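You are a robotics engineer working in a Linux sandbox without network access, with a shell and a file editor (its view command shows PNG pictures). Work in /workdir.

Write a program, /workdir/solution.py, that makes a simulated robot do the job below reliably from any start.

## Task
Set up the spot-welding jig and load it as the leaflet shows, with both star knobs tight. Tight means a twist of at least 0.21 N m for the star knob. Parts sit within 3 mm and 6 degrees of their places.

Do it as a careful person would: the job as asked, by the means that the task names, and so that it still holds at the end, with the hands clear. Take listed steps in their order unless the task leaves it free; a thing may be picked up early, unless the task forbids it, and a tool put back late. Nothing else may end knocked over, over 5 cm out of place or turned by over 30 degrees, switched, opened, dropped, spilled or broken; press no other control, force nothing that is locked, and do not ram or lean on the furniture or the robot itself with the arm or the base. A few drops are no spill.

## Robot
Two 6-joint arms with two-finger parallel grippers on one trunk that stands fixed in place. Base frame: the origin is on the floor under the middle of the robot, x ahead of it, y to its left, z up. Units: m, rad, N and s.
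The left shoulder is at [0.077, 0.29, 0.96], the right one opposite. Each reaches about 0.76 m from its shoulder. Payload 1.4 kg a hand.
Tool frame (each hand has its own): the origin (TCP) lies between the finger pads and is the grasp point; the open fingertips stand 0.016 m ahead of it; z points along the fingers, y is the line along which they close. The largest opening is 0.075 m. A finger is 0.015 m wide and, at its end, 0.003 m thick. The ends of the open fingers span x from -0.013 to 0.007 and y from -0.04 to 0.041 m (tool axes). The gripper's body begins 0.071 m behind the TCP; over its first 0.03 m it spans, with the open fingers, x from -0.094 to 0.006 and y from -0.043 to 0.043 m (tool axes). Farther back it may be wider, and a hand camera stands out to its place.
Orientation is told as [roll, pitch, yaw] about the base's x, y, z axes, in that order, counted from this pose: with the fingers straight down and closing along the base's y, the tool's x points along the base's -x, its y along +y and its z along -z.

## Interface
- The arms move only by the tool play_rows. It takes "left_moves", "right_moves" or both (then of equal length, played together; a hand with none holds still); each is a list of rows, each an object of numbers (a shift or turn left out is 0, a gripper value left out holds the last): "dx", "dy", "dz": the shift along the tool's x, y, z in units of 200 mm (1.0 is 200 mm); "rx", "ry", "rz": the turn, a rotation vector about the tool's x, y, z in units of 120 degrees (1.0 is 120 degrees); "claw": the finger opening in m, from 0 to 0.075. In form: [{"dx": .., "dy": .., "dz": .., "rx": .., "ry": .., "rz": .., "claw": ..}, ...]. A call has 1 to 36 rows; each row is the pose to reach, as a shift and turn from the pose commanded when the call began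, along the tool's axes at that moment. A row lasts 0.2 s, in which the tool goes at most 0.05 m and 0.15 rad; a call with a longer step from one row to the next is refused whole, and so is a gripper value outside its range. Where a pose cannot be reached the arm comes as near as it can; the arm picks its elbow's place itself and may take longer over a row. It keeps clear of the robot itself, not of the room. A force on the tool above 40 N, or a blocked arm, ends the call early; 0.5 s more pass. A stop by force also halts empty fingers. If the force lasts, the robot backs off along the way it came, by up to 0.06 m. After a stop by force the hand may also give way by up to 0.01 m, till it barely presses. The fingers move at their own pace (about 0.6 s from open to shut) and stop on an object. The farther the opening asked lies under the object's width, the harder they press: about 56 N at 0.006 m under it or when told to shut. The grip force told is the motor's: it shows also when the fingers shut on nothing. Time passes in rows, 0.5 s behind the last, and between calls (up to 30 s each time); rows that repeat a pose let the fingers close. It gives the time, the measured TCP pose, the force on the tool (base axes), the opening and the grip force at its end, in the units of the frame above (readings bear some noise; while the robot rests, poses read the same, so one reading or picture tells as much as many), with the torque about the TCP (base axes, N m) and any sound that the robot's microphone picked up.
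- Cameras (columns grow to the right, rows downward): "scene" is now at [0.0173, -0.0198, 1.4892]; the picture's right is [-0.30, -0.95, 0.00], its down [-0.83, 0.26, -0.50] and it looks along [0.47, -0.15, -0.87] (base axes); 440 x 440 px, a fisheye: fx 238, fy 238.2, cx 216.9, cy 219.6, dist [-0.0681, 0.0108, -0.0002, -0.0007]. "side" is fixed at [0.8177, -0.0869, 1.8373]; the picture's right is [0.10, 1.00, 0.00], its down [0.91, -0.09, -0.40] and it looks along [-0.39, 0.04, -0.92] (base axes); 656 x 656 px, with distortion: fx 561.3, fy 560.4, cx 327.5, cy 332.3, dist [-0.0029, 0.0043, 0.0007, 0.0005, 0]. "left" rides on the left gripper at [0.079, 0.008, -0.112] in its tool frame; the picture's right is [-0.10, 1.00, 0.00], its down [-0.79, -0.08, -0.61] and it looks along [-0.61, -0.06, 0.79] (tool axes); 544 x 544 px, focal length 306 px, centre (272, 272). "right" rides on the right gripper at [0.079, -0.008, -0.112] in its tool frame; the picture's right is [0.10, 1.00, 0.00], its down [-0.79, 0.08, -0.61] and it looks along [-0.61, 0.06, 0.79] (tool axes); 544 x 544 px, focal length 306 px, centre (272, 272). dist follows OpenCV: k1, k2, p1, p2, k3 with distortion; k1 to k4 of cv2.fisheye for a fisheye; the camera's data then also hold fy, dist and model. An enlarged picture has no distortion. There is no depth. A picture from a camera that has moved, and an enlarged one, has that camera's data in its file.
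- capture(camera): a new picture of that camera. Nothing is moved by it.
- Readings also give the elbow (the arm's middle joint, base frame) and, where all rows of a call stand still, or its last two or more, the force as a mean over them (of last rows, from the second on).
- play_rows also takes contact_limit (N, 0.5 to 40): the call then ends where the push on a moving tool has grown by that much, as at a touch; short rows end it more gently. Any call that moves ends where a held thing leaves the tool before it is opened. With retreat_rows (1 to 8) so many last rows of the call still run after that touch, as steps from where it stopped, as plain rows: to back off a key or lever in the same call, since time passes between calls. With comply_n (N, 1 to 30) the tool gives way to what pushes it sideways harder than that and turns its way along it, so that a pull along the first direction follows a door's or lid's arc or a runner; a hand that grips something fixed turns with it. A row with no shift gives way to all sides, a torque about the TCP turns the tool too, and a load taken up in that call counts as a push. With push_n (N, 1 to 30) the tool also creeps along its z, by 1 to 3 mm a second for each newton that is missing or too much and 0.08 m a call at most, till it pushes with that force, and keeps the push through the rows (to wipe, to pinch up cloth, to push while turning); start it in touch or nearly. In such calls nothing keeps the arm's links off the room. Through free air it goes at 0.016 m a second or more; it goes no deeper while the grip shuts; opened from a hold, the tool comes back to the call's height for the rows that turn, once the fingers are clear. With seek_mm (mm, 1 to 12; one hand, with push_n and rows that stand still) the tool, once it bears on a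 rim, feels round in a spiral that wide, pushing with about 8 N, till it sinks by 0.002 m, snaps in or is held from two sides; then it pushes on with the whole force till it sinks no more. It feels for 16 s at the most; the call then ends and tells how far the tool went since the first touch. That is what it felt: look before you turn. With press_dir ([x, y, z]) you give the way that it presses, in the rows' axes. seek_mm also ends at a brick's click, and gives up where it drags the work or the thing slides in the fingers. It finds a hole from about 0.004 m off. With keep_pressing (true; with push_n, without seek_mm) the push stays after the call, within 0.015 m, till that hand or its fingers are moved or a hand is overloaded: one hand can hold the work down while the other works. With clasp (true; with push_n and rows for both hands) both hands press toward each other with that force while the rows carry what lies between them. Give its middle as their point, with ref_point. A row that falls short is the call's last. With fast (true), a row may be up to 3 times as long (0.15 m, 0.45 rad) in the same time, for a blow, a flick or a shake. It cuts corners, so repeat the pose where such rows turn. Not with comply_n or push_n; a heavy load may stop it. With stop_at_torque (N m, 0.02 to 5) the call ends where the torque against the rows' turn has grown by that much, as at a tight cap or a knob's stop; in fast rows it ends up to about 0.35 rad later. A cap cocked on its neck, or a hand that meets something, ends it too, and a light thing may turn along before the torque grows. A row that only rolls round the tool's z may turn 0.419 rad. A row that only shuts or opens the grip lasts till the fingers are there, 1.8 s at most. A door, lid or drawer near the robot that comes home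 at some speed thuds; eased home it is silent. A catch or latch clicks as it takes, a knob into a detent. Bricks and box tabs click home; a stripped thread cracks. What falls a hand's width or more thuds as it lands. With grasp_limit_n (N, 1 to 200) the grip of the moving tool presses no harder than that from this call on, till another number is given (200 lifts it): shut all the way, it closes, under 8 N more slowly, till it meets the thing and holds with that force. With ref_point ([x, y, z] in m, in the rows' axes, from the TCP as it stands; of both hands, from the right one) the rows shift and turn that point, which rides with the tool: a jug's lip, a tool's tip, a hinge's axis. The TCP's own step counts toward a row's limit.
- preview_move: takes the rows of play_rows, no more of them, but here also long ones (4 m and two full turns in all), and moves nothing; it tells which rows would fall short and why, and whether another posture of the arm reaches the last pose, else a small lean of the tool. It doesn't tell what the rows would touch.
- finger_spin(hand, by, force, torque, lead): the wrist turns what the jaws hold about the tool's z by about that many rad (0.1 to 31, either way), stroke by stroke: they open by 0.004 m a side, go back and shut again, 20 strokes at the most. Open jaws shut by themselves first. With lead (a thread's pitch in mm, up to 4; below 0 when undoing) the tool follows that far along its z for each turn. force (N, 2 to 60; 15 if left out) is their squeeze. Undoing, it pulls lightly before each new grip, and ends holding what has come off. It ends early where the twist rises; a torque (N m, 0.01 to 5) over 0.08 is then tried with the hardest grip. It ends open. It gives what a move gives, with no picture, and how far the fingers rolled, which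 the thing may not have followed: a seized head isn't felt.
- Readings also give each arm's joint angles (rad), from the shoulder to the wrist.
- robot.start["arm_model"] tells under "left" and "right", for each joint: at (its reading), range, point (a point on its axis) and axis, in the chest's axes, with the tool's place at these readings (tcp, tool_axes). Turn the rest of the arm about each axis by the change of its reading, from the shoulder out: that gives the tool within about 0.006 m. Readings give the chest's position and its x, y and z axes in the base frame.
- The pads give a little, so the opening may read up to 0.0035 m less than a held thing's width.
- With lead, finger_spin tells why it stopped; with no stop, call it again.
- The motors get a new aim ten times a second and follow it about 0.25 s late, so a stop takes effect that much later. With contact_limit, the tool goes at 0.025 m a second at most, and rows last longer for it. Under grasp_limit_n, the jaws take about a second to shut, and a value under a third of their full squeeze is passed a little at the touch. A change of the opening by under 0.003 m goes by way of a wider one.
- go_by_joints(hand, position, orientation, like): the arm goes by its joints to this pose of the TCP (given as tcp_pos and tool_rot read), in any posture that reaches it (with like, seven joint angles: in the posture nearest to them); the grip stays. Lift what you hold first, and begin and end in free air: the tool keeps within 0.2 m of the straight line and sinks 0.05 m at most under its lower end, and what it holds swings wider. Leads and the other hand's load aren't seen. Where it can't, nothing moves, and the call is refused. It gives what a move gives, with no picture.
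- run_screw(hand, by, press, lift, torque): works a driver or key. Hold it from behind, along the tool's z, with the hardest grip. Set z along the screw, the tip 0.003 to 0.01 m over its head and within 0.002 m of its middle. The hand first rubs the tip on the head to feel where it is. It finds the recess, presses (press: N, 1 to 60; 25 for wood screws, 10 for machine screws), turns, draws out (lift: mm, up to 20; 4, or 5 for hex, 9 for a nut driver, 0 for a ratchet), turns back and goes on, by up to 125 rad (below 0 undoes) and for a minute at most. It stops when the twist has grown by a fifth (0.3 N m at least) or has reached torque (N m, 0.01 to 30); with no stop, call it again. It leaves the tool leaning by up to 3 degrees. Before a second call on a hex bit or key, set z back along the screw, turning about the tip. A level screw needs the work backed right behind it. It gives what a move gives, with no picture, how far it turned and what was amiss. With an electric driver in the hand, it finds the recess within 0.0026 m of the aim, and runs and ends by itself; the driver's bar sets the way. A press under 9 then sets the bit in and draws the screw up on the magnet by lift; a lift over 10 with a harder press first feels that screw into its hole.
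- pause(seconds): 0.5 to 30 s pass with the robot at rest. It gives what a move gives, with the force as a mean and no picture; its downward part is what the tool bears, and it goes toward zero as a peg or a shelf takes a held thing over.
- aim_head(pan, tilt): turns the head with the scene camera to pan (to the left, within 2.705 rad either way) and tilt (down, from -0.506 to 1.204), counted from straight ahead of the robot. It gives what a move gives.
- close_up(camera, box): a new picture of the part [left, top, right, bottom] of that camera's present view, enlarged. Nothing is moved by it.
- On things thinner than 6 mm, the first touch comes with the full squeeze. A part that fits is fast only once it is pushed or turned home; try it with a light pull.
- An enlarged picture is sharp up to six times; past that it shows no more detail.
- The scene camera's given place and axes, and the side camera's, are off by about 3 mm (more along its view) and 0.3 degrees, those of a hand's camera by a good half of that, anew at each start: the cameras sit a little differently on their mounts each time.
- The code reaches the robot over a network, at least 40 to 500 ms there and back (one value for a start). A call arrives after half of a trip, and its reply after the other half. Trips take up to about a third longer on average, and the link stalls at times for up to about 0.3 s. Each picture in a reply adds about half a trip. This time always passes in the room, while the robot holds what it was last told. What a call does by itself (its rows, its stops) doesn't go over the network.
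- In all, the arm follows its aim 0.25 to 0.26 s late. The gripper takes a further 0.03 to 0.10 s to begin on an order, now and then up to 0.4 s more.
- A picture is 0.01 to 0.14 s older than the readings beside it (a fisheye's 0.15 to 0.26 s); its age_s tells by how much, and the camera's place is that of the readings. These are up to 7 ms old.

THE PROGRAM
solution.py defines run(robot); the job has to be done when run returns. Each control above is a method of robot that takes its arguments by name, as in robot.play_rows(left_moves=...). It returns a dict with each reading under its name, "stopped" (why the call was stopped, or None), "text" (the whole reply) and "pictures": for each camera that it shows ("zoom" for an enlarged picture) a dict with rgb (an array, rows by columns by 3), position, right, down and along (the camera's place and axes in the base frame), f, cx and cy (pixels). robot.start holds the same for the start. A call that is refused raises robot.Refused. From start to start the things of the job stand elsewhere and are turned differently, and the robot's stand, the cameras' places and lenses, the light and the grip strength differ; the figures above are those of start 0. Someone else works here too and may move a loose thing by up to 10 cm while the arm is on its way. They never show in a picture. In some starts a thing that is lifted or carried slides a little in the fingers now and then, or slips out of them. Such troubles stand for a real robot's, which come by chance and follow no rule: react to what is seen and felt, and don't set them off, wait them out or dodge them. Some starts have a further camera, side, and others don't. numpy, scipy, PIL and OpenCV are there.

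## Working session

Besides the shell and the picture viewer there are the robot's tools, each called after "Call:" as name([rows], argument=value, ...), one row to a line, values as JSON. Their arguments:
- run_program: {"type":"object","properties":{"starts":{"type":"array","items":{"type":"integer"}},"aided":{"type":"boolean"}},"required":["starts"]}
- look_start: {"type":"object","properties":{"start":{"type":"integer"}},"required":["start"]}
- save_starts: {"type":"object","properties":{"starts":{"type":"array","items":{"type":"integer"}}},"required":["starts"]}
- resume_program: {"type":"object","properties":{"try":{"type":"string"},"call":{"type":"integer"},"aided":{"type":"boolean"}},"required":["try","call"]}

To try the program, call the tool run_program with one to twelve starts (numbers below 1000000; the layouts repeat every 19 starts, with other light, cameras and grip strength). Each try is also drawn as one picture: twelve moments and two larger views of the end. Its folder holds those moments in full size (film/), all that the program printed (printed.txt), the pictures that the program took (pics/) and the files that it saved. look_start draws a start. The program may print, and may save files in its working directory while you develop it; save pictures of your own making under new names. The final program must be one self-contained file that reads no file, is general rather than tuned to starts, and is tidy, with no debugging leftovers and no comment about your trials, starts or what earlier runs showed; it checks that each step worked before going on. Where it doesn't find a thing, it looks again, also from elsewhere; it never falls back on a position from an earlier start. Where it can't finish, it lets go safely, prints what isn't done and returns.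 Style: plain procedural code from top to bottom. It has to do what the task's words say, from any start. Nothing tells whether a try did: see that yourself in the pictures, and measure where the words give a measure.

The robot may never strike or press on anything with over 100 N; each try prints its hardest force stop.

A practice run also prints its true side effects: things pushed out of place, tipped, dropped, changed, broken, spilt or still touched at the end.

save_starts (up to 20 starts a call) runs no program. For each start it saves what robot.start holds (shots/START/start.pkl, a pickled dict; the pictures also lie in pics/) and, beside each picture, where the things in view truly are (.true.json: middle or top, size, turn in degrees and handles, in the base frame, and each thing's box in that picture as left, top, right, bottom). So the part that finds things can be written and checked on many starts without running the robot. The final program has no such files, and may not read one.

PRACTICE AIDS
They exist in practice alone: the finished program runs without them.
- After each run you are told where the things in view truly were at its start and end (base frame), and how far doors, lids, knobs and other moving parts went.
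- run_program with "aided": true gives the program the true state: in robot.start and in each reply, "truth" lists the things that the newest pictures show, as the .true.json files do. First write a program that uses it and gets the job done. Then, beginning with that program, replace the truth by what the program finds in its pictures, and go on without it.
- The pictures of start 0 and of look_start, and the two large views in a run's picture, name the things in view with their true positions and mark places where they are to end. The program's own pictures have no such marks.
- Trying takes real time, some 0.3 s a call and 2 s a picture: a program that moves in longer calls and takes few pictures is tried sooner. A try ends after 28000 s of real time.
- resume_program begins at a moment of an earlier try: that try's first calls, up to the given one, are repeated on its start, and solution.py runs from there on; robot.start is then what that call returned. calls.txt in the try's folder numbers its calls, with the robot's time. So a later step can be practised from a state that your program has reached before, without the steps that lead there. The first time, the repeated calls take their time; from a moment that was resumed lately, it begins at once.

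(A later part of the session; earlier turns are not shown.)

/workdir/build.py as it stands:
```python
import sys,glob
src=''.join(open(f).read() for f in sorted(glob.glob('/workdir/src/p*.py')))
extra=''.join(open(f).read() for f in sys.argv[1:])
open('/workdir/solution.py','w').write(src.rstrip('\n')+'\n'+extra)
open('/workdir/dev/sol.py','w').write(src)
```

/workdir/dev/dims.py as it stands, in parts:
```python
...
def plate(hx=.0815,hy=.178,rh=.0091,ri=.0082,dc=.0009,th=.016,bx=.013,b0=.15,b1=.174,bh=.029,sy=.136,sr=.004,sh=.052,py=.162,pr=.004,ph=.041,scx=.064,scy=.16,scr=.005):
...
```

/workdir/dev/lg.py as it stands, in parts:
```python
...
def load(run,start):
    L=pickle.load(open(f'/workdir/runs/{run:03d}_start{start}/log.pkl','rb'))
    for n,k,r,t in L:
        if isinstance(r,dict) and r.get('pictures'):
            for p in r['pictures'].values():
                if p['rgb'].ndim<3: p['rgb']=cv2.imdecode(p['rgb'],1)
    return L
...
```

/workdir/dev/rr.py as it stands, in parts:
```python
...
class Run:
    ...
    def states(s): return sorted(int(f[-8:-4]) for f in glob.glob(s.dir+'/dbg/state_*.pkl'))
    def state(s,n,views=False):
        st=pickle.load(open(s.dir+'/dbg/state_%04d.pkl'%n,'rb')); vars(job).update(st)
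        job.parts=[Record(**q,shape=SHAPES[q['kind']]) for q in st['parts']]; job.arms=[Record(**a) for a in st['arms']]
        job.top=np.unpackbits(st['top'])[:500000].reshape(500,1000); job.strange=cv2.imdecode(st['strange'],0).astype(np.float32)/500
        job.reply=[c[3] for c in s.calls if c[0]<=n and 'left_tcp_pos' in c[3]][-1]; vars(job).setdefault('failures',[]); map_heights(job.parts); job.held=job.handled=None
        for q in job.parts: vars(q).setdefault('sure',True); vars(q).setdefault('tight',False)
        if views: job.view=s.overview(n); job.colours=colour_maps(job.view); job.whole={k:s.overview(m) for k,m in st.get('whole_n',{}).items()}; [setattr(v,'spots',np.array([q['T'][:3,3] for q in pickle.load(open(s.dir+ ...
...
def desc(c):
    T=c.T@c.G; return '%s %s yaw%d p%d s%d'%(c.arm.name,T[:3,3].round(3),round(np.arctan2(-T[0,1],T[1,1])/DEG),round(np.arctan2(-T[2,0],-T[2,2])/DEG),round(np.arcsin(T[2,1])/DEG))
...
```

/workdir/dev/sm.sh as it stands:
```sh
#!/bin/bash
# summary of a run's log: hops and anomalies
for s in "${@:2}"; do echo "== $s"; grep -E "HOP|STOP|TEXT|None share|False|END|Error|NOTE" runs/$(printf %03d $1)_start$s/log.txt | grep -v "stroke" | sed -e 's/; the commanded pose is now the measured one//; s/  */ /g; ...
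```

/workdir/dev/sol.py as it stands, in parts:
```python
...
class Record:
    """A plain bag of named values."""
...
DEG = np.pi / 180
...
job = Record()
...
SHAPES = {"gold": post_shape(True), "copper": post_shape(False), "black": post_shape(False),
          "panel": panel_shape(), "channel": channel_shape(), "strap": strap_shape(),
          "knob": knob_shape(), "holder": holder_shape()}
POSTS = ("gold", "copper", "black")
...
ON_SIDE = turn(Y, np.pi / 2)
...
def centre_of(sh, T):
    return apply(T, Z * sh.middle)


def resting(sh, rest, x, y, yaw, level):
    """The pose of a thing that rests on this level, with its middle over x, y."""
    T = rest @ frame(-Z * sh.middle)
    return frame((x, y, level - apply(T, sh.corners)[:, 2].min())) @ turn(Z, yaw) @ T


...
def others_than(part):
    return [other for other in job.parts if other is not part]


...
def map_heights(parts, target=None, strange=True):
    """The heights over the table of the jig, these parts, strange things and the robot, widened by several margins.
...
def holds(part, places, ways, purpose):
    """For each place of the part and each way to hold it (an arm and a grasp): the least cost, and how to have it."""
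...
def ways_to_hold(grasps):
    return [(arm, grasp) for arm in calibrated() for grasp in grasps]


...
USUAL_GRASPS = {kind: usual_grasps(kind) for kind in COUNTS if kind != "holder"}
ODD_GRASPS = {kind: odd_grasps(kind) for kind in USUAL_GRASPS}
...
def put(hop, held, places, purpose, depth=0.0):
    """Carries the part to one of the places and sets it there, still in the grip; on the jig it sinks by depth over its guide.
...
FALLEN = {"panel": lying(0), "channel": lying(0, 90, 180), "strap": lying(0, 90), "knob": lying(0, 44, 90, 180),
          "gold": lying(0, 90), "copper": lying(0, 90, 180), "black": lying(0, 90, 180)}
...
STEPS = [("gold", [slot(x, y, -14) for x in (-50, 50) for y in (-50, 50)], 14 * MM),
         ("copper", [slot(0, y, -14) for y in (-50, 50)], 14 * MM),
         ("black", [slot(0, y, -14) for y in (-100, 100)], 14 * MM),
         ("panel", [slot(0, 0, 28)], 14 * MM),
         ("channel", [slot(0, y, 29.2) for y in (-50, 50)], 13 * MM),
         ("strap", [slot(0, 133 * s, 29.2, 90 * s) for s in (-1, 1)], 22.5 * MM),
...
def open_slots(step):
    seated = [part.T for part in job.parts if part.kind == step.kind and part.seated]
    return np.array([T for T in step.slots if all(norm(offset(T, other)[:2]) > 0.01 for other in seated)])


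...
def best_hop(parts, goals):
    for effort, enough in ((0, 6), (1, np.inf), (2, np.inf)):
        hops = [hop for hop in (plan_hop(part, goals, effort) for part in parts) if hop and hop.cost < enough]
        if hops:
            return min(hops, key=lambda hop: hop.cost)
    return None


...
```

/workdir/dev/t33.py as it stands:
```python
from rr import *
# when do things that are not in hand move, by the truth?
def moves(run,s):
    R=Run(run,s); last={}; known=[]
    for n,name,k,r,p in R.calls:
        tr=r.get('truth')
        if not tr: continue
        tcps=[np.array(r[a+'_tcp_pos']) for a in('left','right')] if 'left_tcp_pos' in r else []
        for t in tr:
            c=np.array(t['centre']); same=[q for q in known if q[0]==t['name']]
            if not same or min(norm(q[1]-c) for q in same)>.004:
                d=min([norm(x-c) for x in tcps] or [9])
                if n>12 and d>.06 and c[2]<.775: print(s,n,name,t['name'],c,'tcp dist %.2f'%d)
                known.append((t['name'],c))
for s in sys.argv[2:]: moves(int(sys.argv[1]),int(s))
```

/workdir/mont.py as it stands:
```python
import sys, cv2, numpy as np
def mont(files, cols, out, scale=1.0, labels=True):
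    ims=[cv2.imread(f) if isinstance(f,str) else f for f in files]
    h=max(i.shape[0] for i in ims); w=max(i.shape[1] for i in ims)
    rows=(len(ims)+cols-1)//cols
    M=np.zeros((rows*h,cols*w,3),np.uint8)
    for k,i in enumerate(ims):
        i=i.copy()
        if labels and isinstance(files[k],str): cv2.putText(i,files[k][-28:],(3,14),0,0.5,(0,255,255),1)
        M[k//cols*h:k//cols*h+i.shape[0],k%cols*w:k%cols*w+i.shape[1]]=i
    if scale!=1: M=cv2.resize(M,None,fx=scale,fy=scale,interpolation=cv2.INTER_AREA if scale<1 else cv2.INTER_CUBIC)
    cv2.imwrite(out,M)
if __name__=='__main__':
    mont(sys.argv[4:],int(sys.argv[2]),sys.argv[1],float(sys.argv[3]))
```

View /workdir/v/a.png

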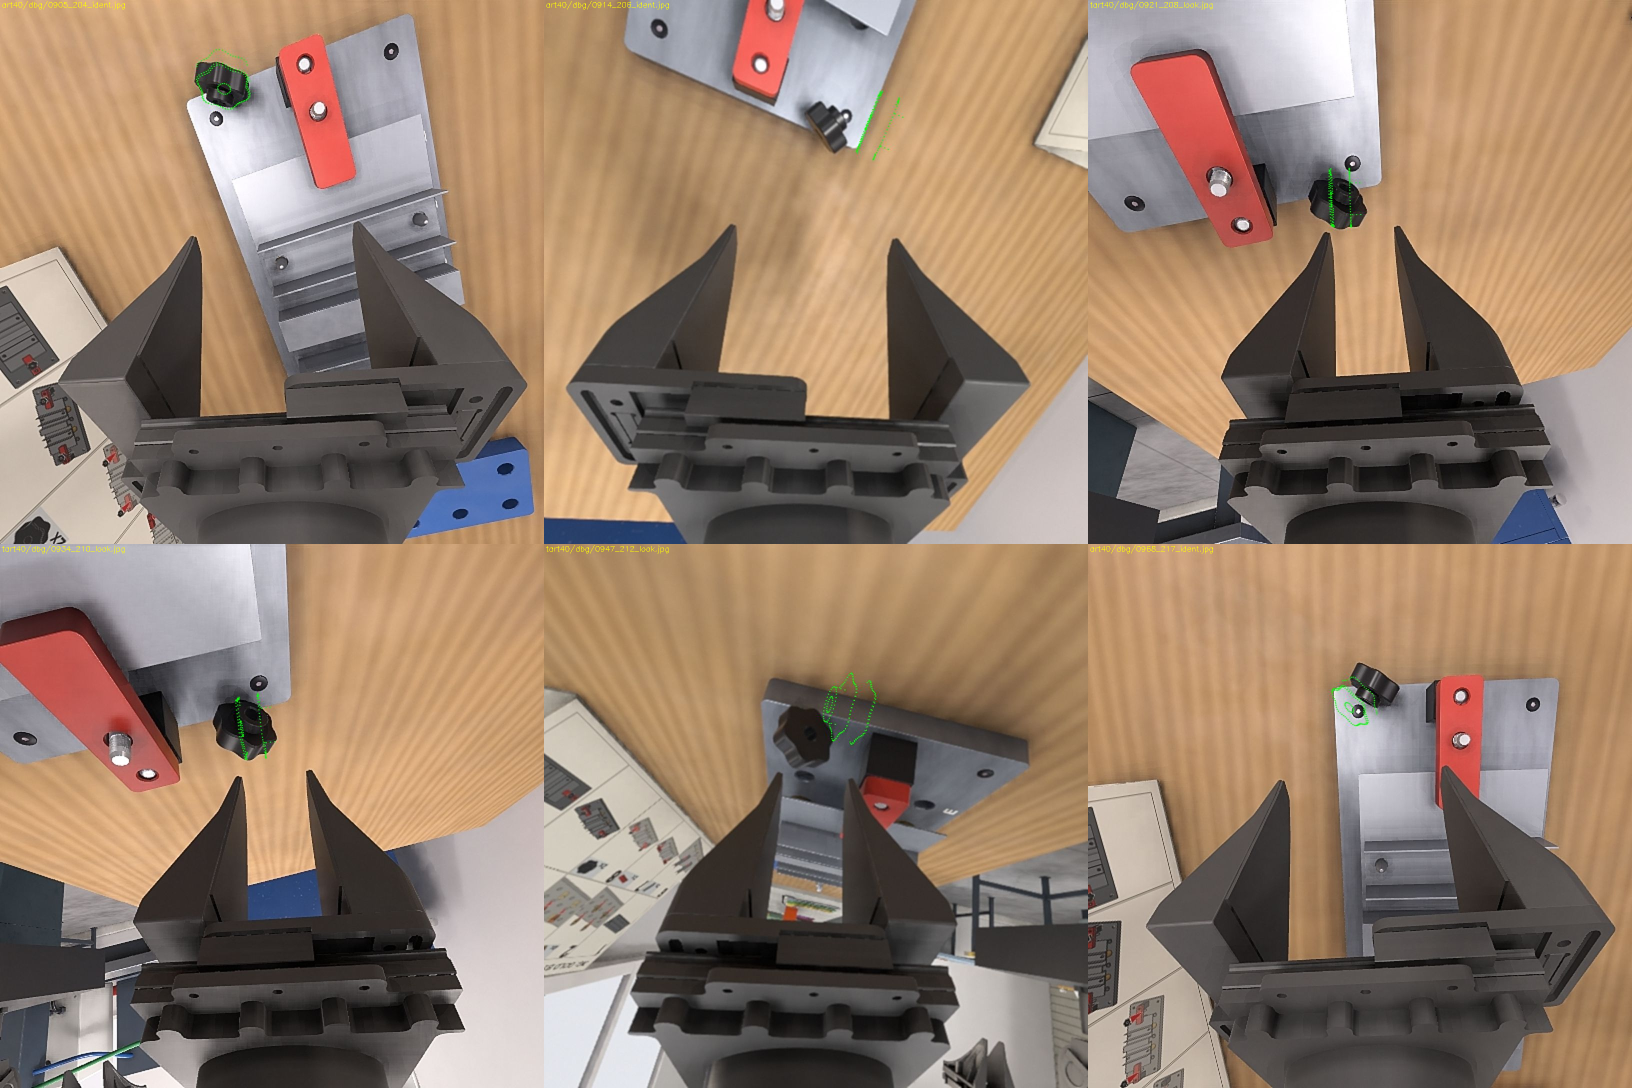

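```bash
cd /workdir && f(){ bash dev/sm.sh 20 $1 | grep -v "go_by_joints\|NOTE play_rows\|heard\|torque grew\|thread True" | sed -e 's/(array(//; s/array(//; s/)//g; s/NOTE //' | cut -c1-125; }; f 41 | head -75
```

```text
== 41
 45 125 HOP gold L [0.29 0.35 0.77] yaw0 p0 -> L [0.41 0.05 0.78] yaw60 p0 seat cost 0.4 w 25
 52 148 DROP gold [0.4 0.12 0.83]
 56 155 RESULT False 
 67 186 identify gold [744. 251.] [0.4 , 0.12, 0.78], 'up', [0.01, 0.03, 1. ] share 0.99 n 285
 71 186 HOP gold L [0.4 0.12 0.79] yaw-105 p-2 -> L [0.41 0.05 0.78] yaw60 p0 seat cost 1.9 w 25
 79 213 DROP gold [0.38 0.12 0.83]
 83 219 RESULT False 
 94 249 identify gold [751. 325.] [0.32, 0.11, 0.75], 'up', [0.04, 1. , 0.03] share 0.90 n 278
 98 249 HOP gold L [0.43 0.41 0.77] yaw-60 p0 -> L [0.41 0.05 0.78] yaw60 p0 seat cost 0.4 w 25
 121 304 HOP gold L [0.59 0.2 0.77] yaw0 p27 -> L [ 0.41 -0.05 0.78] yaw-45 p27 seat cost 1.8 w 25
 145 364 HOP gold L [0.61 0.29 0.77] yaw0 p27 -> L [0.51 0.05 0.78] yaw-30 p27 seat cost 1.9 w 25
 169 421 HOP gold L [0.32 0.11 0.76] yaw1 p-2 s-2 -> L [0.43 0.38 0.76] yaw-60 p0 stage cost 10.4 w 25
 190 467 HOP gold L [0.43 0.38 0.76] yaw121 p-37 -> L [ 0.5 -0.05 0.77] yaw-15 p53 seat cost 6.3 w 25
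 214 528 STEP gold True
 217 544 identify copper [429. 210.] [0.48, 0.52, 0.75], 'up', [-0.04, 1. , -0.03] share 0.93 n 269
 221 544 HOP copper L [0.41 0.19 0.77] yaw-90 p0 -> L [0.46 0.05 0.78] yaw-135 p0 seat cost 0.5 w 25
 229 568 DROP copper [0.41 0.19 0.82]
 233 575 RESULT False 
 242 604 identify copper [673. 253.] [0.41, 0.21, 0.75], 'up', [-0.33, 0.94, 0.07] share 0.89 n 243
 246 604 HOP copper L [0.41 0.21 0.76] yaw-93 p-4 s4 -> L [0.43 0.38 0.76] yaw-60 p0 stage cost 10.4 w 25
 254 630 DROP copper [0.41 0.21 0.8 ]
 267 666 identify copper [687. 256.] [0.41, 0.2 , 0.76], 'up', [-0.36, 0.93, 0.11] share 0.81 n 247
 271 666 HOP copper L [0.41 0.21 0.77] yaw89 p-31 s-6 -> L [0.45 0.05 0.77] yaw0 p53 seat cost 6.0 w 25
 279 689 RESULT False 
 284 697 HOP copper L [0.41 0.21 0.77] yaw88 p-31 s-6 -> L [0.45 0.05 0.77] yaw0 p53 seat cost 9.0 w 25
 294 724 RESULT False 
 299 732 HOP copper L [0.41 0.2 0.77] yaw-92 p-6 s6 -> L [0.29 0.36 0.76] yaw-60 p0 stage cost 10.5 w 25
 324 784 HOP copper L [0.29 0.36 0.76] yaw121 p-37 -> L [0.45 0.05 0.77] yaw0 p53 seat cost 6.2 w 25
 346 838 HOP copper L [0.47 0.52 0.76] yaw22 p2 s2 -> L [0.29 0.36 0.76] yaw-60 p0 stage cost 11.1 w 25
 366 883 HOP copper L [0.29 0.36 0.76] yaw121 p-37 -> L [ 0.45 -0.05 0.77] yaw0 p53 seat cost 6.3 w 25
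 389 940 STEP copper True
 389 940 HOP black L [0.34 0.19 0.77] yaw-60 p0 -> L [0.46 0.1 0.78] yaw-120 p0 seat cost 0.4 w 25
 412 992 HOP black L [0.37 0.36 0.77] yaw0 p27 -> L [ 0.46 -0.1 0.78] yaw-45 p27 seat cost 2.0 w 25
 419 1014 DROP black [0.5 0.15 0.84]
 423 1021 RESULT False 
 434 1052 identify black [746. 201.] None share 0.56 n 244
 443 1079 identify black [746. 201.] [0.48, 0.12, 0.77], 'up', [0.22, 0.97, 0. ] share 0.96 n 237
 447 1079 idle black
 456 1109 identify black [747. 198.] [0.48, 0.12, 0.77], 'up', [0.1 , 0.99, 0. ] share 0.98 n 222
 460 1109 idle black
 469 1136 identify black [748. 198.] [0.48, 0.12, 0.77], 'up', [-0.02, 1. , -0.02] share 0.97 n 225
 473 1136 idle black
 481 1161 identify black [749. 198.] [0.46, 0.12, 0.81], 'up', [0.04, 1. , 0.04] share 0.73 n 268
 485 1161 HOP black L [0.45 0.11 0.82] yaw-137 p-38 s2 -> L [ 0.45 -0.1 0.78] yaw-15 p50 seat cost 5.2 w 25
 495 1190 RESULT False 
 501 1202 HOP black L [0.45 0.11 0.81] yaw-136 p-61 s2 -> L [ 0.46 -0.1 0.78] yaw-45 p27 seat cost 7.0 w 25
 504 1216 look black None share 0.61 n 132 slack 0.48
 508 1222 look black None share 0.54 n 131 slack 0.40
 510 1225 look black None share 0.54 n 131 slack 0.39
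 514 1232 RESULT False 
 525 1265 identify black [749. 198.] None share 0.66 n 235
 529 1265 HOP black R [0.45 0.11 0.81] yaw44 p58 s-2 -> R [ 0.46 -0.1 0.78] yaw-90 p-30 seat cost 7.6 w 25
 532 1283 look black None share 0.47 n 124 slack 0.73
 534 1286 look black None share 0.47 n 119 slack 0.74
 536 1288 look black None share 0.44 n 128 slack 0.74
 538 1291 look black None share 0.39 n 89 slack 0.74
 542 1299 RESULT False 
 553 1333 identify black [749. 198.] None share 0.53 n 268
 557 1333 HOP black L [0.45 0.11 0.82] yaw-136 p-38 s2 -> L [ 0.45 -0.1 0.78] yaw-15 p50 seat cost 8.2 w 25
 567 1363 RESULT False 
 573 1375 STEP black False
 573 1375 HOP panel R [ 0.36 -0.37 0.76] yaw2 p20 -> R [0.46 0. 0.81] yaw0 p20 seat cost 2.8 w 26
 580 1398 DROP panel [ 0.47 -0.04 0.87]
 584 1404 RESULT False 
 595 1443 identify panel [884. 185.] [ 0.47, -0.04, 0.81], 'up', [-0.01, 0.05, 1. ] share 0.99 n 524
 599 1443 HOP panel R [ 0.47 -0.04 0.82] yaw0 p21 s-3 -> R [0.46 0. 0.81] yaw0 p20 seat cost 3.0 w 26
 608 1470 DROP panel [ 0.47 -0.04 0.88]
 612 1477 RESULT False 
 618 1489 HOP panel R [ 0.47 -0.04 0.82] yaw0 p21 s-3 -> R [0.46 0. 0.81] yaw0 p20 seat cost 3.0 w 26
 640 1539 STEP panel True
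 640 1539 HOP channel R [ 0.47 -0.27 0.76] yaw88 p10 -> R [ 0.46 -0.05 0.81] yaw0 p10 seat cost 2.4 w 35
 649 1573 DROP channel [ 0.48 -0.07 0.85]
 653 1580 RESULT False 
 664 1612 identify channel [908. 182.] [ 0.48, -0.07, 0.79], 'up', [0.05, 0.01, 1. ] share 0.92 n 250
```

```bash
cd /workdir && ls runs/020_start41/dbg | awk -F_ '$1>=430 && $1<=500' | tr '\n' ' '; python3 mont.py v/a.png 3 0.45 runs/020_start41/dbg/04{34,43,56,69,81}*ident.jpg runs/020_start41/dbg/0553*ident.jpg; f(){ bash dev/sm.sh 20 $1 | grep -v "go_by_joints\|NOTE play_rows\|heard\|torque grew\|thread True" | sed -e 's/(array(//; s/array(//; s/)//g; s/NOTE //' | cut -c1-125; }; grep -h "audit\|survey" runs/020_start41/log.txt | awk '$1>560' | grep -v "lack \[\] $" | head -20
```

```text
0434_101_ident.jpg 0438_102_survey.jpg 0443_103_ident.jpg 0447_104_survey.jpg 0451_105_survey.jpg 0456_106_ident.jpg 0460_107_survey.jpg 0464_108_survey.jpg 0469_109_ident.jpg 0473_110_survey.jpg 0477_111_survey.jpg 0481_112_ident.jpg 0485_113_survey.jpg 0488_114_look.jpg 0490_115_look.jpg  590  1416  audit gold share 0.71 n 141 [-0.7 -0.5 -0. ]
 590  1416 survey lack [] gol?1.07 gol?0.87 cop?0.81 cop?0.75 pan?0.56
 599  1443 survey lack [] gol?1.07 gol?0.87 cop?0.81 cop?0.75
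 618  1489 survey lack [] gol?1.07 gol?0.87 cop?0.81 cop?0.75
 640  1539 survey lack ['gold', 'copper', 'black'] cop?0.75
 659  1591 survey lack ['gold', 'copper', 'black'] cop?0.75 cha?0.94
 668  1612 survey lack ['gold', 'copper', 'black'] cop?0.75
 681  1650 survey lack ['gold', 'copper', 'black'] cop?0.75
 706  1708 survey lack ['gold', 'copper', 'black'] cop?0.75
 724  1752 survey lack ['gold', 'copper', 'black'] cop?0.75 cha?0.98
 733  1778 survey lack ['gold', 'copper', 'black'] cop?0.75
 759  1843 survey lack ['gold', 'copper', 'black'] 
 777  1886 survey lack ['gold', 'copper', 'black'] str?1.36
 786  1908 survey lack ['gold', 'copper', 'black'] 
 811  1969 survey lack ['gold', 'copper', 'black'] 
 829  2010 survey lack ['gold', 'copper', 'black'] str?1.32
 838  2035 survey lack ['gold', 'copper', 'black'] 
 861  2089 survey lack ['gold', 'copper', 'black'] 
 877  2126 survey lack ['gold', 'copper', 'black'] kno?1.23
 886  2148 survey lack ['gold', 'copper', 'black'] 
```

View /workdir/v/a.png

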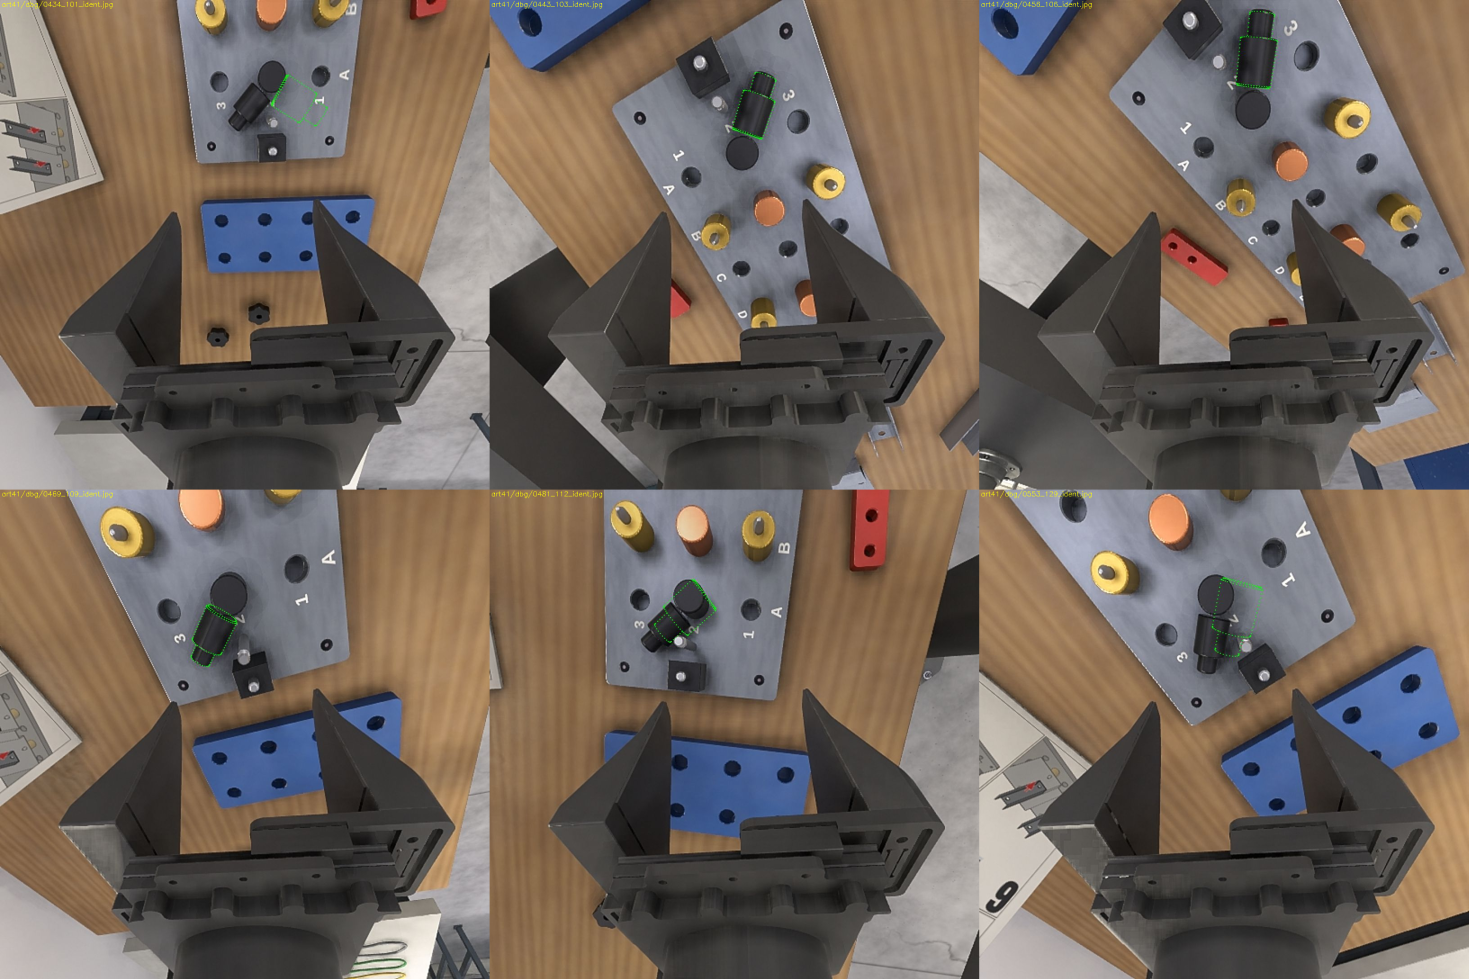

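```bash
cd /workdir && cat > dev/sn.sh <<'E'
#!/bin/bash
# short summary: sn.sh RUN START [FROM [TO]]
bash /workdir/dev/sm.sh $1 $2 | awk -v a=${3:-0} -v b=${4:-99999} '$1>=a && $1<=b' | grep -v "go_by_joints\|NOTE play_rows\|heard\|torque grew\|thread True" | sed -e 's/(array(//; s/array(//; s/)//g; s/NOTE //; s/^ *\([0-9]*\) [0-9]*/\1/; s/ *, */,/g; s/0\././g; s/share //; s/cost //' | cut -c1-115
E
bash dev/sn.sh 20 44 | grep -n "DROP\|STEP\|idle\|ident\|STOP" | cut -d: -f2- | head -70
```

```text
96 DROP gold [.56 .22 .82]
111 identify gold [671. 141.] [.56,.23,.78],'up',[.02,.01,1. ] .91 n 286
160 DROP gold [.67 .41 .84]
175 identify gold [569. 61.] [.72,.4,.75],'up',[-.1,.99,.06] .86 n 229
179 idle gold
188 identify gold [568. 59.] [.72,.4,.75],'up',[-.1,.99,.02] .86 n 235
192 idle gold
201 identify gold [567. 59.] [.72,.4,.75],'up',[-.07,.99,.07] .85 n 221
205 idle gold
214 identify gold [568. 59.] [.72,.4,.75],'up',[.21,.98,.07] .83 n 223
218 idle gold
227 identify gold [568. 59.] [.72,.4,.75],'up',[.43,.9,.07] .82 n 216
231 idle gold
240 identify gold [568. 59.] [.72,.4,.75],'up',[.43,.9,.07] .83 n 216
244 idle gold
253 identify gold [568. 59.] [.72,.4,.75],'up',[.44,.9,.05] .87 n 229
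257 STEP gold False
264 DROP copper [.43 .27 .83]
277 identify copper [618. 232.] [.43,.27,.78],'up',[.04,.02,1. ] .97 n 227
310 DROP copper [.47 .41 .83]
322 identify copper [517. 206.] [.47,.41,.78],'up',[-.01,-.02,1. ] .92 n 268
352 STEP copper True
355 identify black [514. 117.] [.62,.45,.75],'up',[-1.,.,-.] .91 n 255
383 identify black [678. 107.] [.64,.23,.75],'up',[-1.,-.,.01] .96 n 246
450 identify black [677. 107.] [.64,.23,.75],'up',[-.97,-.26,. ] .95 n 245
479 identify black [665. 307.] [.34,.21,.75],'up',[-1.,-.,-.05] .96 n 247
507 STEP black True
532 STEP panel True
570 DROP channel [.57 .07 .84]
585 identify channel [802. 118.] [.57,.05,.76],'up',[-.11,.99,.03] .77 n 74
589 idle channel
598 identify channel [811. 142.] None .51 n 182
607 identify channel [803. 123.] [.56,.1,.76],'up',[-.11,.99,.03] .71 n 65
611 idle channel
620 identify channel [771. 145.] [.51,.1,.79],'up',[ .04,-.,1. ] .96 n 239
633 DROP channel [.48 .12 .86]
648 identify channel [803. 123.] None .65 n 65
676 identify channel [803. 123.] None .48 n 228
704 identify channel [803. 123.] None .69 n 352
732 identify channel [803. 123.] [.59,.06,.79],'up',[-.46,-.03,-.89] .75 n 409
736 idle channel
740 STEP channel False
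748 DROP strap [.34 .17 .81]
762 identify strap [705. 322.] [.33,.17,.74],'up',[ .02,-.01,1. ] .80 n 366
774 DROP strap [.41 .21 .84]
786 identify strap [631. 30.] [.35,.25,.75],'up',[-.02,.02,1. ] .94 n 366
836 STEP strap True
843 DROP knob [.34 .46 .8 ]
855 identify knob [402. 309.] [.34,.52,.75],'up',[.06,.02,1. ] .88 n 306
944 identify knob [72. 30.] [.35,.15,.75],'up',[ .02,-.01,1. ] .90 n 313
1033 identify knob [719. 30.] [.35,.15,.75],'up',[ .,-.02,1. ] .88 n 313
1125 identify knob [721. 301.] [.35,.15,.75],'up',[-.02,-.01,1. ] .92 n 321
1210 identify knob [721. 301.] [.35,.15,.75],'up',[.02,.05,1. ] .93 n 305
1242 identify knob [618. 215.] [.44,.27,.79],'up',[.,1.,.07] .74 n 323
1380 idle knob
1387 identify knob [615. 161.] None .69 n 324
1396 identify knob [615. 161.] None .62 n 318
1400 STEP knob False
```

```bash
cd /workdir && bash dev/sn.sh 20 57 | grep "DROP\|STEP\|idle\|ident\|STOP" | head -22; echo; bash dev/sn.sh 20 47 | awk '/STEP panel/{f=1} f' | grep "DROP\|STEP\|idle\|ident\|STOP" | head -40
```

```text
157 STEP gold True
162 identify copper [838. 104.] [.64,.02,.75],'up',[-1.,.,.] .87 n 253
190 idle copper
199 identify copper [837. 103.] [.64,.02,.75],'up',[ .02,1.,-.02] .91 n 267
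203 idle copper
212 identify copper [837. 103.] [.64,.02,.75],'up',[-.01,1.,.02] .88 n 241
216 idle copper
225 identify copper [838. 104.] [.64,.02,.75],'up',[ .07,1.,-.06] .89 n 255
229 idle copper
238 identify copper [837. 103.] [.64,.02,.75],'up',[-.12,.99,.01] .85 n 249
242 idle copper
246 STEP copper False
254 DROP black [ .33 -.12 .82]
267 identify black [983. 341.] [ .3,-.15,.76],'up',[.04,1.,.03] .99 n 266
311 DROP black [ .3 -.15 .81]
329 STOP in row 14 (R hand: the held thing L the tool
342 identify black [102. 342.] [ .3,-.19,.76],'up',[-1.,-.,-.03] .94 n 230
369 STEP black True
376 DROP panel [ .35 -.43 .81]
409 STEP panel True
417 DROP channel [ .46 -.15 .86]
432 identify channel [97. 204.] [ .46,-.14,.79],'up',[ .03,-.01,1. ] .93 n 331

580 STEP panel True
656 DROP channel [.49 .01 .85]
671 identify channel [858. 151.] [ .51,-.01,.77],'up',[.1,.99,.11] .70 n 150
691 STOP in row 2 (R hand: it sank and bears again,or is held from two sides
702 idle channel
711 identify channel [861. 176.] [ .51,-.01,.77],'up',[.1,.99,.1 ] .74 n 122
739 identify channel [861. 176.] None .38 n 312
797 identify channel [861. 178.] [ .49,-.02,.82],'up',[-.06,1.,.01] .78 n 302
825 identify channel [868. 167.] [ .48,-.02,.82],'up',[-.14,.99,. ] .73 n 316
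853 identify channel [869. 175.] [ .51,-.02,.81],'up',[-.47,.88,-.01] .74 n 360
878 identify channel [868. 162.] [ .53,-.02,.8 ],'up',[-.45,.89,.02] .80 n 359
882 STEP channel False
917 DROP strap [.31 .07 .83]
932 identify strap [752. 332.] [.31,.11,.75],'up',[-.01,-.05,1. ] .86 n 366
944 DROP strap [ .32 -.07 .83]
959 identify strap [89. 324.] [ .32,-.05,.75],'up',[-.,.01,1. ] .95 n 372
985 STEP strap True
988 identify knob [609. 135.] [.59,.32,.75],'up',[-.,-.06,1. ] .97 n 325
1067 DROP knob [.46 .24 .86]
1100 DROP knob [.6 .24 .81]
1110 idle knob
1119 identify knob [676. 111.] [.63,.23,.76],'up',[ .25,.97,-.02] .78 n 294
1168 identify knob [1025. 252.] [ .41,-.21,.75],'up',[ .02,-.05,1. ] .84 n 323
1257 identify knob [862. 337.] [ .31,-.01,.75],'up',[ .03,-.03,1. ] .96 n 304
1261 STEP knob False
```

```bash
cd /workdir && bash dev/sn.sh 20 46 | grep "DROP\|STEP\|idle\|ident\|STOP\|tighten\|screwed" | head -50
```

```text
51 DROP gold [.38 .24 .82]
64 identify gold [641. 266.] [.39,.24,.78],'up',[.01,.05,1. ] .96 n 274
121 DROP gold [.55 .27 .84]
134 identify gold [661. 146.] [.58,.25,.75],'up',[.09,1.,.03] .87 n 239
207 STEP gold True
251 identify copper [377. 319.] [.33,.54,.75],'up',[.12,.99,.01] .93 n 247
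263 DROP copper [.34 .48 .81]
276 identify copper [345. 224.] None .68 n 208
290 DROP copper [.36 .35 .81]
302 identify copper [502. 369.] None .47 n 180
309 identify copper [503. 369.] None .50 n 233
316 identify copper [503. 369.] None .50 n 236
320 idle copper
329 identify copper [502. 369.] None .46 n 242
338 identify copper [503. 369.] None .53 n 179
345 identify copper [503. 369.] None .55 n 237
352 identify copper [502. 369.] None .51 n 219
356 idle copper
365 identify copper [502. 369.] None .45 n 244
372 identify copper [503. 369.] None .51 n 217
379 identify copper [503. 369.] None .54 n 233
386 identify copper [503. 369.] None .51 n 186
390 STEP copper False
435 STEP black True
459 STEP panel True
490 DROP channel [ .54 -.09 .84]
505 identify channel [937. 153.] [ .56,-.12,.75],'up',[ .01,-.03,1. ] .99 n 361
541 identify channel [726. 201.] [.46,.14,.79],'up',[.,.02,1. ] 1.00 n 160
573 identify channel [725. 201.] [.46,.15,.79],'up',[.04,.05,1. ] .93 n 207
577 STEP channel True
586 DROP strap [.41 .2 .85]
599 identify strap [646. 252.] [.41,.24,.78],'up',[-.43,.02,.9 ] .89 n 362
619 STOP in row 2 (L hand: it sank and bears again,or is held from two sides
657 STEP strap True
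662 identify knob [503. 369.] [.28,.38,.75],'up',[.,.01,1. ] .97 n 318
674 DROP knob [.28 .38 .81]
713 identify knob [646. 19.] None .63 n 267
722 identify knob [646. 19.] None .60 n 192
729 identify knob [646. 19.] [.46,.23,.82],'up',[-.02,.07,1. ] .97 n 300
733 HOP tighten
737 HOP tighten
741 HOP tighten
745 HOP tighten
749 HOP tighten
753 HOP tighten
757 HOP tighten
761 HOP tighten
765 HOP tighten
769 HOP tighten
773 HOP tighten
```

```bash
cd /workdir && export OMP_NUM_THREADS=1; python3 build.py >/dev/null; cd dev; python3 t33.py 20 57 41 44 46 2>&1 | grep -i "post" | awk '{print}' | head -30; bash sn.sh 20 57 0 195
```

```text
57 93 play_rows backing post [0.64 0.02 0.75] tcp dist 0.10
57 255 play_rows rest post [ 0.3  -0.15  0.75] tcp dist 0.08
41 80 play_rows locating post [0.32 0.11 0.75] tcp dist 0.09
41 99 play_rows backing post [0.48 0.52 0.75] tcp dist 0.14
41 230 play_rows backing post [0.41 0.2  0.75] tcp dist 0.13
41 255 play_rows backing post [0.41 0.2  0.75] tcp dist 0.10
41 420 play_rows rest post [0.48 0.12 0.77] tcp dist 0.13
44 161 play_rows locating post [0.72 0.4  0.75] tcp dist 0.15
44 161 play_rows rest post [0.62 0.45 0.75] tcp dist 0.18
44 361 play_rows rest post [0.63 0.22 0.76] tcp dist 0.12
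44 362 capture rest post [0.63 0.23 0.75] tcp dist 9.00
46 122 play_rows locating post [0.58 0.25 0.75] tcp dist 0.10
46 232 play_rows backing post [0.33 0.54 0.75] tcp dist 0.10
46 264 play_rows backing post [0.41 0.58 0.75] tcp dist 0.21
46 265 play_rows backing post [0.45 0.62 0.75] tcp dist 0.26
46 266 play_rows backing post [0.46 0.63 0.75] tcp dist 0.27
46 291 play_rows backing post [0.26 0.34 0.75] tcp dist 0.06
46 292 play_rows backing post [0.1 0.2 0.1] tcp dist 0.72
46 293 play_rows backing post [0.01 0.22 0.06] tcp dist 0.78grep: runs/020_start57/log.txt: No such file or directory
```

```bash
cd /workdir && cat > dev/t34.py <<'E'
from rr import *
# things that changed place between two truths, with what the hand did in between
def show(run,s,n0,n1,word):
    R=Run(run,s)
    for n in range(n0,n1+1):
        _,name,k,r,p=R.by[n]
        tr=[(tuple(np.round(np.array(t['centre'])*1000).astype(int).tolist())) for t in r.get('truth',[]) if word in t['name']]
        a=[x for x in('left','right') if x+'_moves' in k]
        print(s,n,name,(a[0][0],len(k[a[0]+'_moves']),np.round(np.array(r[a[0]+'_tcp_pos'])*1000).astype(int).tolist(),np.round(np.array(r[a[0]+'_tool_rot'])*57.3).astype(int).tolist()) if a else '',tr)
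show(20,57,88,95,'backing'); show(20,41,97,101,'backing'); show(20,44,357,362,'rest'); show(20,46,230,234,'backing')
E
cd dev; python3 t34.py; cd ..; bash dev/sn.sh 20 57 60 195
```

```text
57 88 close_up  [(654, 95, 761), (462, 296, 761)]
57 89 close_up  [(654, 95, 761), (462, 296, 761)]
57 90 close_up  [(654, 95, 761), (462, 296, 761)]
57 91 close_up  [(654, 95, 761), (462, 296, 761)]
57 92 play_rows ('l', 36, [615, 276, 878], [-4, -28, -13]) [(654, 95, 761), (462, 296, 761)]
57 93 play_rows ('l', 14, [576, 34, 824], [-2, -36, -42]) [(640, 16, 753), (462, 296, 761)]
57 94 capture  [(640, 16, 753), (462, 296, 761)]
57 95 play_rows ('l', 15, [576, 32, 782], [-2, -36, -42]) [(640, 16, 753), (462, 296, 761)]
41 97 close_up  [(413, 191, 761), (405, 489, 761)]
41 98 close_up  [(413, 191, 761), (405, 489, 761)]
41 99 play_rows ('l', 36, [430, 409, 818], [1, 0, -62]) [(413, 191, 761), (477, 521, 753)]
41 100 play_rows ('l', 2, [430, 409, 818], [1, 0, -62]) [(413, 191, 761), (477, 521, 753)]
41 101 capture  [(413, 191, 761), (477, 521, 753)]
44 357 close_up  [(623, 448, 753), (657, 300, 761)]
44 358 close_up  [(623, 448, 753), (657, 300, 761)]
44 359 close_up  [(623, 448, 753), (657, 300, 761)]
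44 360 play_rows ('l', 36, [605, 417, 951], [-4, -39, -23]) [(623, 448, 753), (657, 300, 761)]
44 361 play_rows ('l', 15, [653, 308, 836], [2, -46, -44]) [(623, 448, 753), (632, 218, 755)]
44 362 capture  [(623, 448, 753), (634, 225, 753)]
46 230 close_up  [(460, 150, 765), (396, 503, 761)]
46 231 close_up  [(460, 150, 765), (396, 503, 761)]
46 232 play_rows ('l', 35, [397, 500, 818], [-2, 1, -44]) [(460, 150, 765), (327, 542, 753)]
46 233 capture  [(460, 150, 765), (327, 542, 753)]
46 234 play_rows ('l', 7, [398, 500, 814], [-1, 1, -44]) [(460, 150, 765), (327, 542, 753)]
67 HOP gold L [.57 .12 .78] yaw-60 p34 -> L [ .41 -.14 .78] yaw-45 p34 seat 2.6 w 25
91 HOP gold L [.58 .04 .78] yaw-45 p34 -> L [ .51 -.04 .78] yaw-30 p34 seat 2.8 w 25
115 HOP gold L [.65 .2 .78] yaw0 p44 -> L [ .51 -.14 .78] yaw-15 p44 seat 4.6 w 25
132 missed gold 0
139 missed gold 1
157 STEP gold True
162 identify copper [838. 104.] [.64,.02,.75],'up',[-1.,.,.] .87 n 253
166 HOP copper L [.46 .3 .78] yaw45 p20 -> L [ .46 -.04 .78] yaw-45 p20 seat 1.4 w 25
190 idle copper
```

```bash
cd /workdir && cat > dev/t35.py <<'E'
from rr import *
import sol
# reach of a pick for a lone part on an empty table: largest distance from the left base, by heading of its axis
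R=Run(20,57); R.state(R.states()[2]); job.parts=[]; job.strange[:]=0; job.failures=[]
arm=job.arms[0]
def reach(kind,rest,yaw,grasps):
    best=0
    for r in np.arange(0.5,0.76,0.01):
        p=new_part2(kind,resting(SHAPES[kind],rest,arm.base[0]+r*np.cos(.2),arm.base[1]+r*np.sin(.2),yaw+.2,job.table))
        map_heights([],p)
        c=holds(p,p.T[None],[(arm,g) for g in grasps],'pick').costs[0]
        if np.isinf(c).all(): break
        best=r; grasps=[g for g,x in zip(grasps,c) if x<np.inf] if r>.6 else grasps
    return int(round(best*100))
def new_part2(kind,T): return Record(kind=kind,shape=SHAPES[kind],T=T,seated=False,sure=True,rating=1,tight=False)
if __name__=='__main__':
  for kind in sys.argv[1:]:
    G=USUAL_GRASPS[kind]+ODD_GRASPS[kind]; t=time.time()
    for rest in ([np.eye(4),ON_SIDE] if kind in POSTS else FALLEN[kind]):
        sym=SHAPES[kind].turns if abs(rest[2,2])>.99 else 1
        print(kind,rest[2,:3].round(1),[reach(kind,rest,y*DEG,G) for y in (range(0,181 if sym==1 else 91 if sym==2 else 31,15 if kind in POSTS else 30 if sym<6 else 15) if sym else [0])],'%.0fs'%(time.time()-t),flush=True)
E
cd dev; export OMP_NUM_THREADS=1; timeout 550 python3 t35.py copper; python3 - <<'E'
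import json,glob,numpy as np
out={}
for f in glob.glob('/workdir/shots/*/pics/*scene*.true.json')+glob.glob('/workdir/shots/*/*scene*.true.json'):
    s=int(f.split('/')[3])%19
    d=json.load(open(f)); d=d if isinstance(d,list) else d.get('things',d)
    for t in d:
        c=np.array(t['centre']); r=min(np.hypot(c[0]-.06,c[1]-y) for y in(.3,-.3))
        out.setdefault(t['name'],{}).setdefault(s,[]).append(r)
for k,v in out.items(): print(k,sorted(int(max(x)*100) for x in v.values()))
E
```

```text
copper [0. 0. 1.] [72] 5s
copper [-1.  0.  0.] [71, 71, 68, 66, 69, 70, 71, 70, 68, 65, 68, 70, 70] 69s
locating post [48, 53, 55, 55, 56, 58, 58, 58, 58, 58, 59, 59, 59, 59, 64, 64, 65, 65, 67]
rest post [30, 31, 39, 46, 48, 50, 52, 52, 52, 54, 54, 55, 55, 56, 59, 60, 62, 63, 65]
backing post [28, 33, 34, 36, 37, 37, 39, 39, 41, 43, 43, 53, 53, 54, 55, 58, 58, 59, 62]
ribbed panel [29, 30, 30, 30, 30, 32, 32, 33, 33, 33, 33, 34, 35, 35, 37, 38, 39, 42, 49]
steel channel [49, 50, 51, 52, 52, 53, 54, 56, 57, 58, 58, 59, 60, 62, 64, 65, 66, 66, 67]
clamp strap [29, 30, 30, 31, 32, 33, 34, 34, 34, 36, 37, 38, 39, 41, 41, 46, 54, 58, 60]
star knob [27, 30, 42, 43, 45, 50, 55, 55, 55, 55, 56, 56, 56, 58, 58, 59, 61, 61, 68]
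blue post holder [35, 38, 38, 38, 38, 38, 40, 40, 41, 41, 41, 41, 41, 41, 41, 44, 44, 46, 48]
```

```bash
cd /workdir && cat > dev/t36.py <<'E'
from rr import *
import sol
def go(run,s,n,kind,img=False):
    R=Run(run,s); R.state(n); job.failures=[]
    st=[Record(kind=k,slots=job.plate@np.array(sl),depth=d,tries=0,searches=0) for k,sl,d in STEPS if k==kind][0]
    for p in job.parts:
        if p.kind==kind and not p.seated:
            map_heights(others_than(p),p); t=time.time()
            ways=ways_to_hold(USUAL_GRASPS[kind]+ODD_GRASPS[kind]); c=holds(p,p.T[None],ways,'pick').costs[0]
            print(s,n,kind,centre_of(p.shape,p.T).round(3),'axis',p.T[:3,2].round(2),'picks',np.isfinite(c).sum(),'min %.1f'%c.min(),'%.0fs'%(time.time()-t))
            h=best_hop([p],open_slots(st)); print('   ',h and (desc(h.pick),desc(h.put),h.put.purpose,h.pick.grasp.width,round(h.cost,1)),'%.0fs'%(time.time()-t),flush=True)
if __name__=='__main__':
    a=sys.argv[1:]
    for i in range(0,len(a),4): go(int(a[i]),int(a[i+1]),int(a[i+2]),a[i+3])
E
cd dev; export OMP_NUM_THREADS=1; python3 t36.py 20 57 190 copper 20 44 179 gold 20 41 447 black; cd ..; python3 mont.py v/a.png 1 0.8 runs/020_start57/dbg/0190*survey.jpg runs/020_start44/dbg/0179*survey.jpg
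```

```text
57 190 copper [0.64 0.02 0.75] axis [-0.17 -0.99  0.  ] picks 0 min inf 0s
    None 1s
44 179 gold [0.72 0.4  0.75] axis [ 0.76 -0.64  0.06] picks 0 min inf 0s
    None 1s
41 447 black [0.48 0.12 0.77] axis [-0.71 -0.71  0.  ] picks 0 min inf 1s
    None 1s
```

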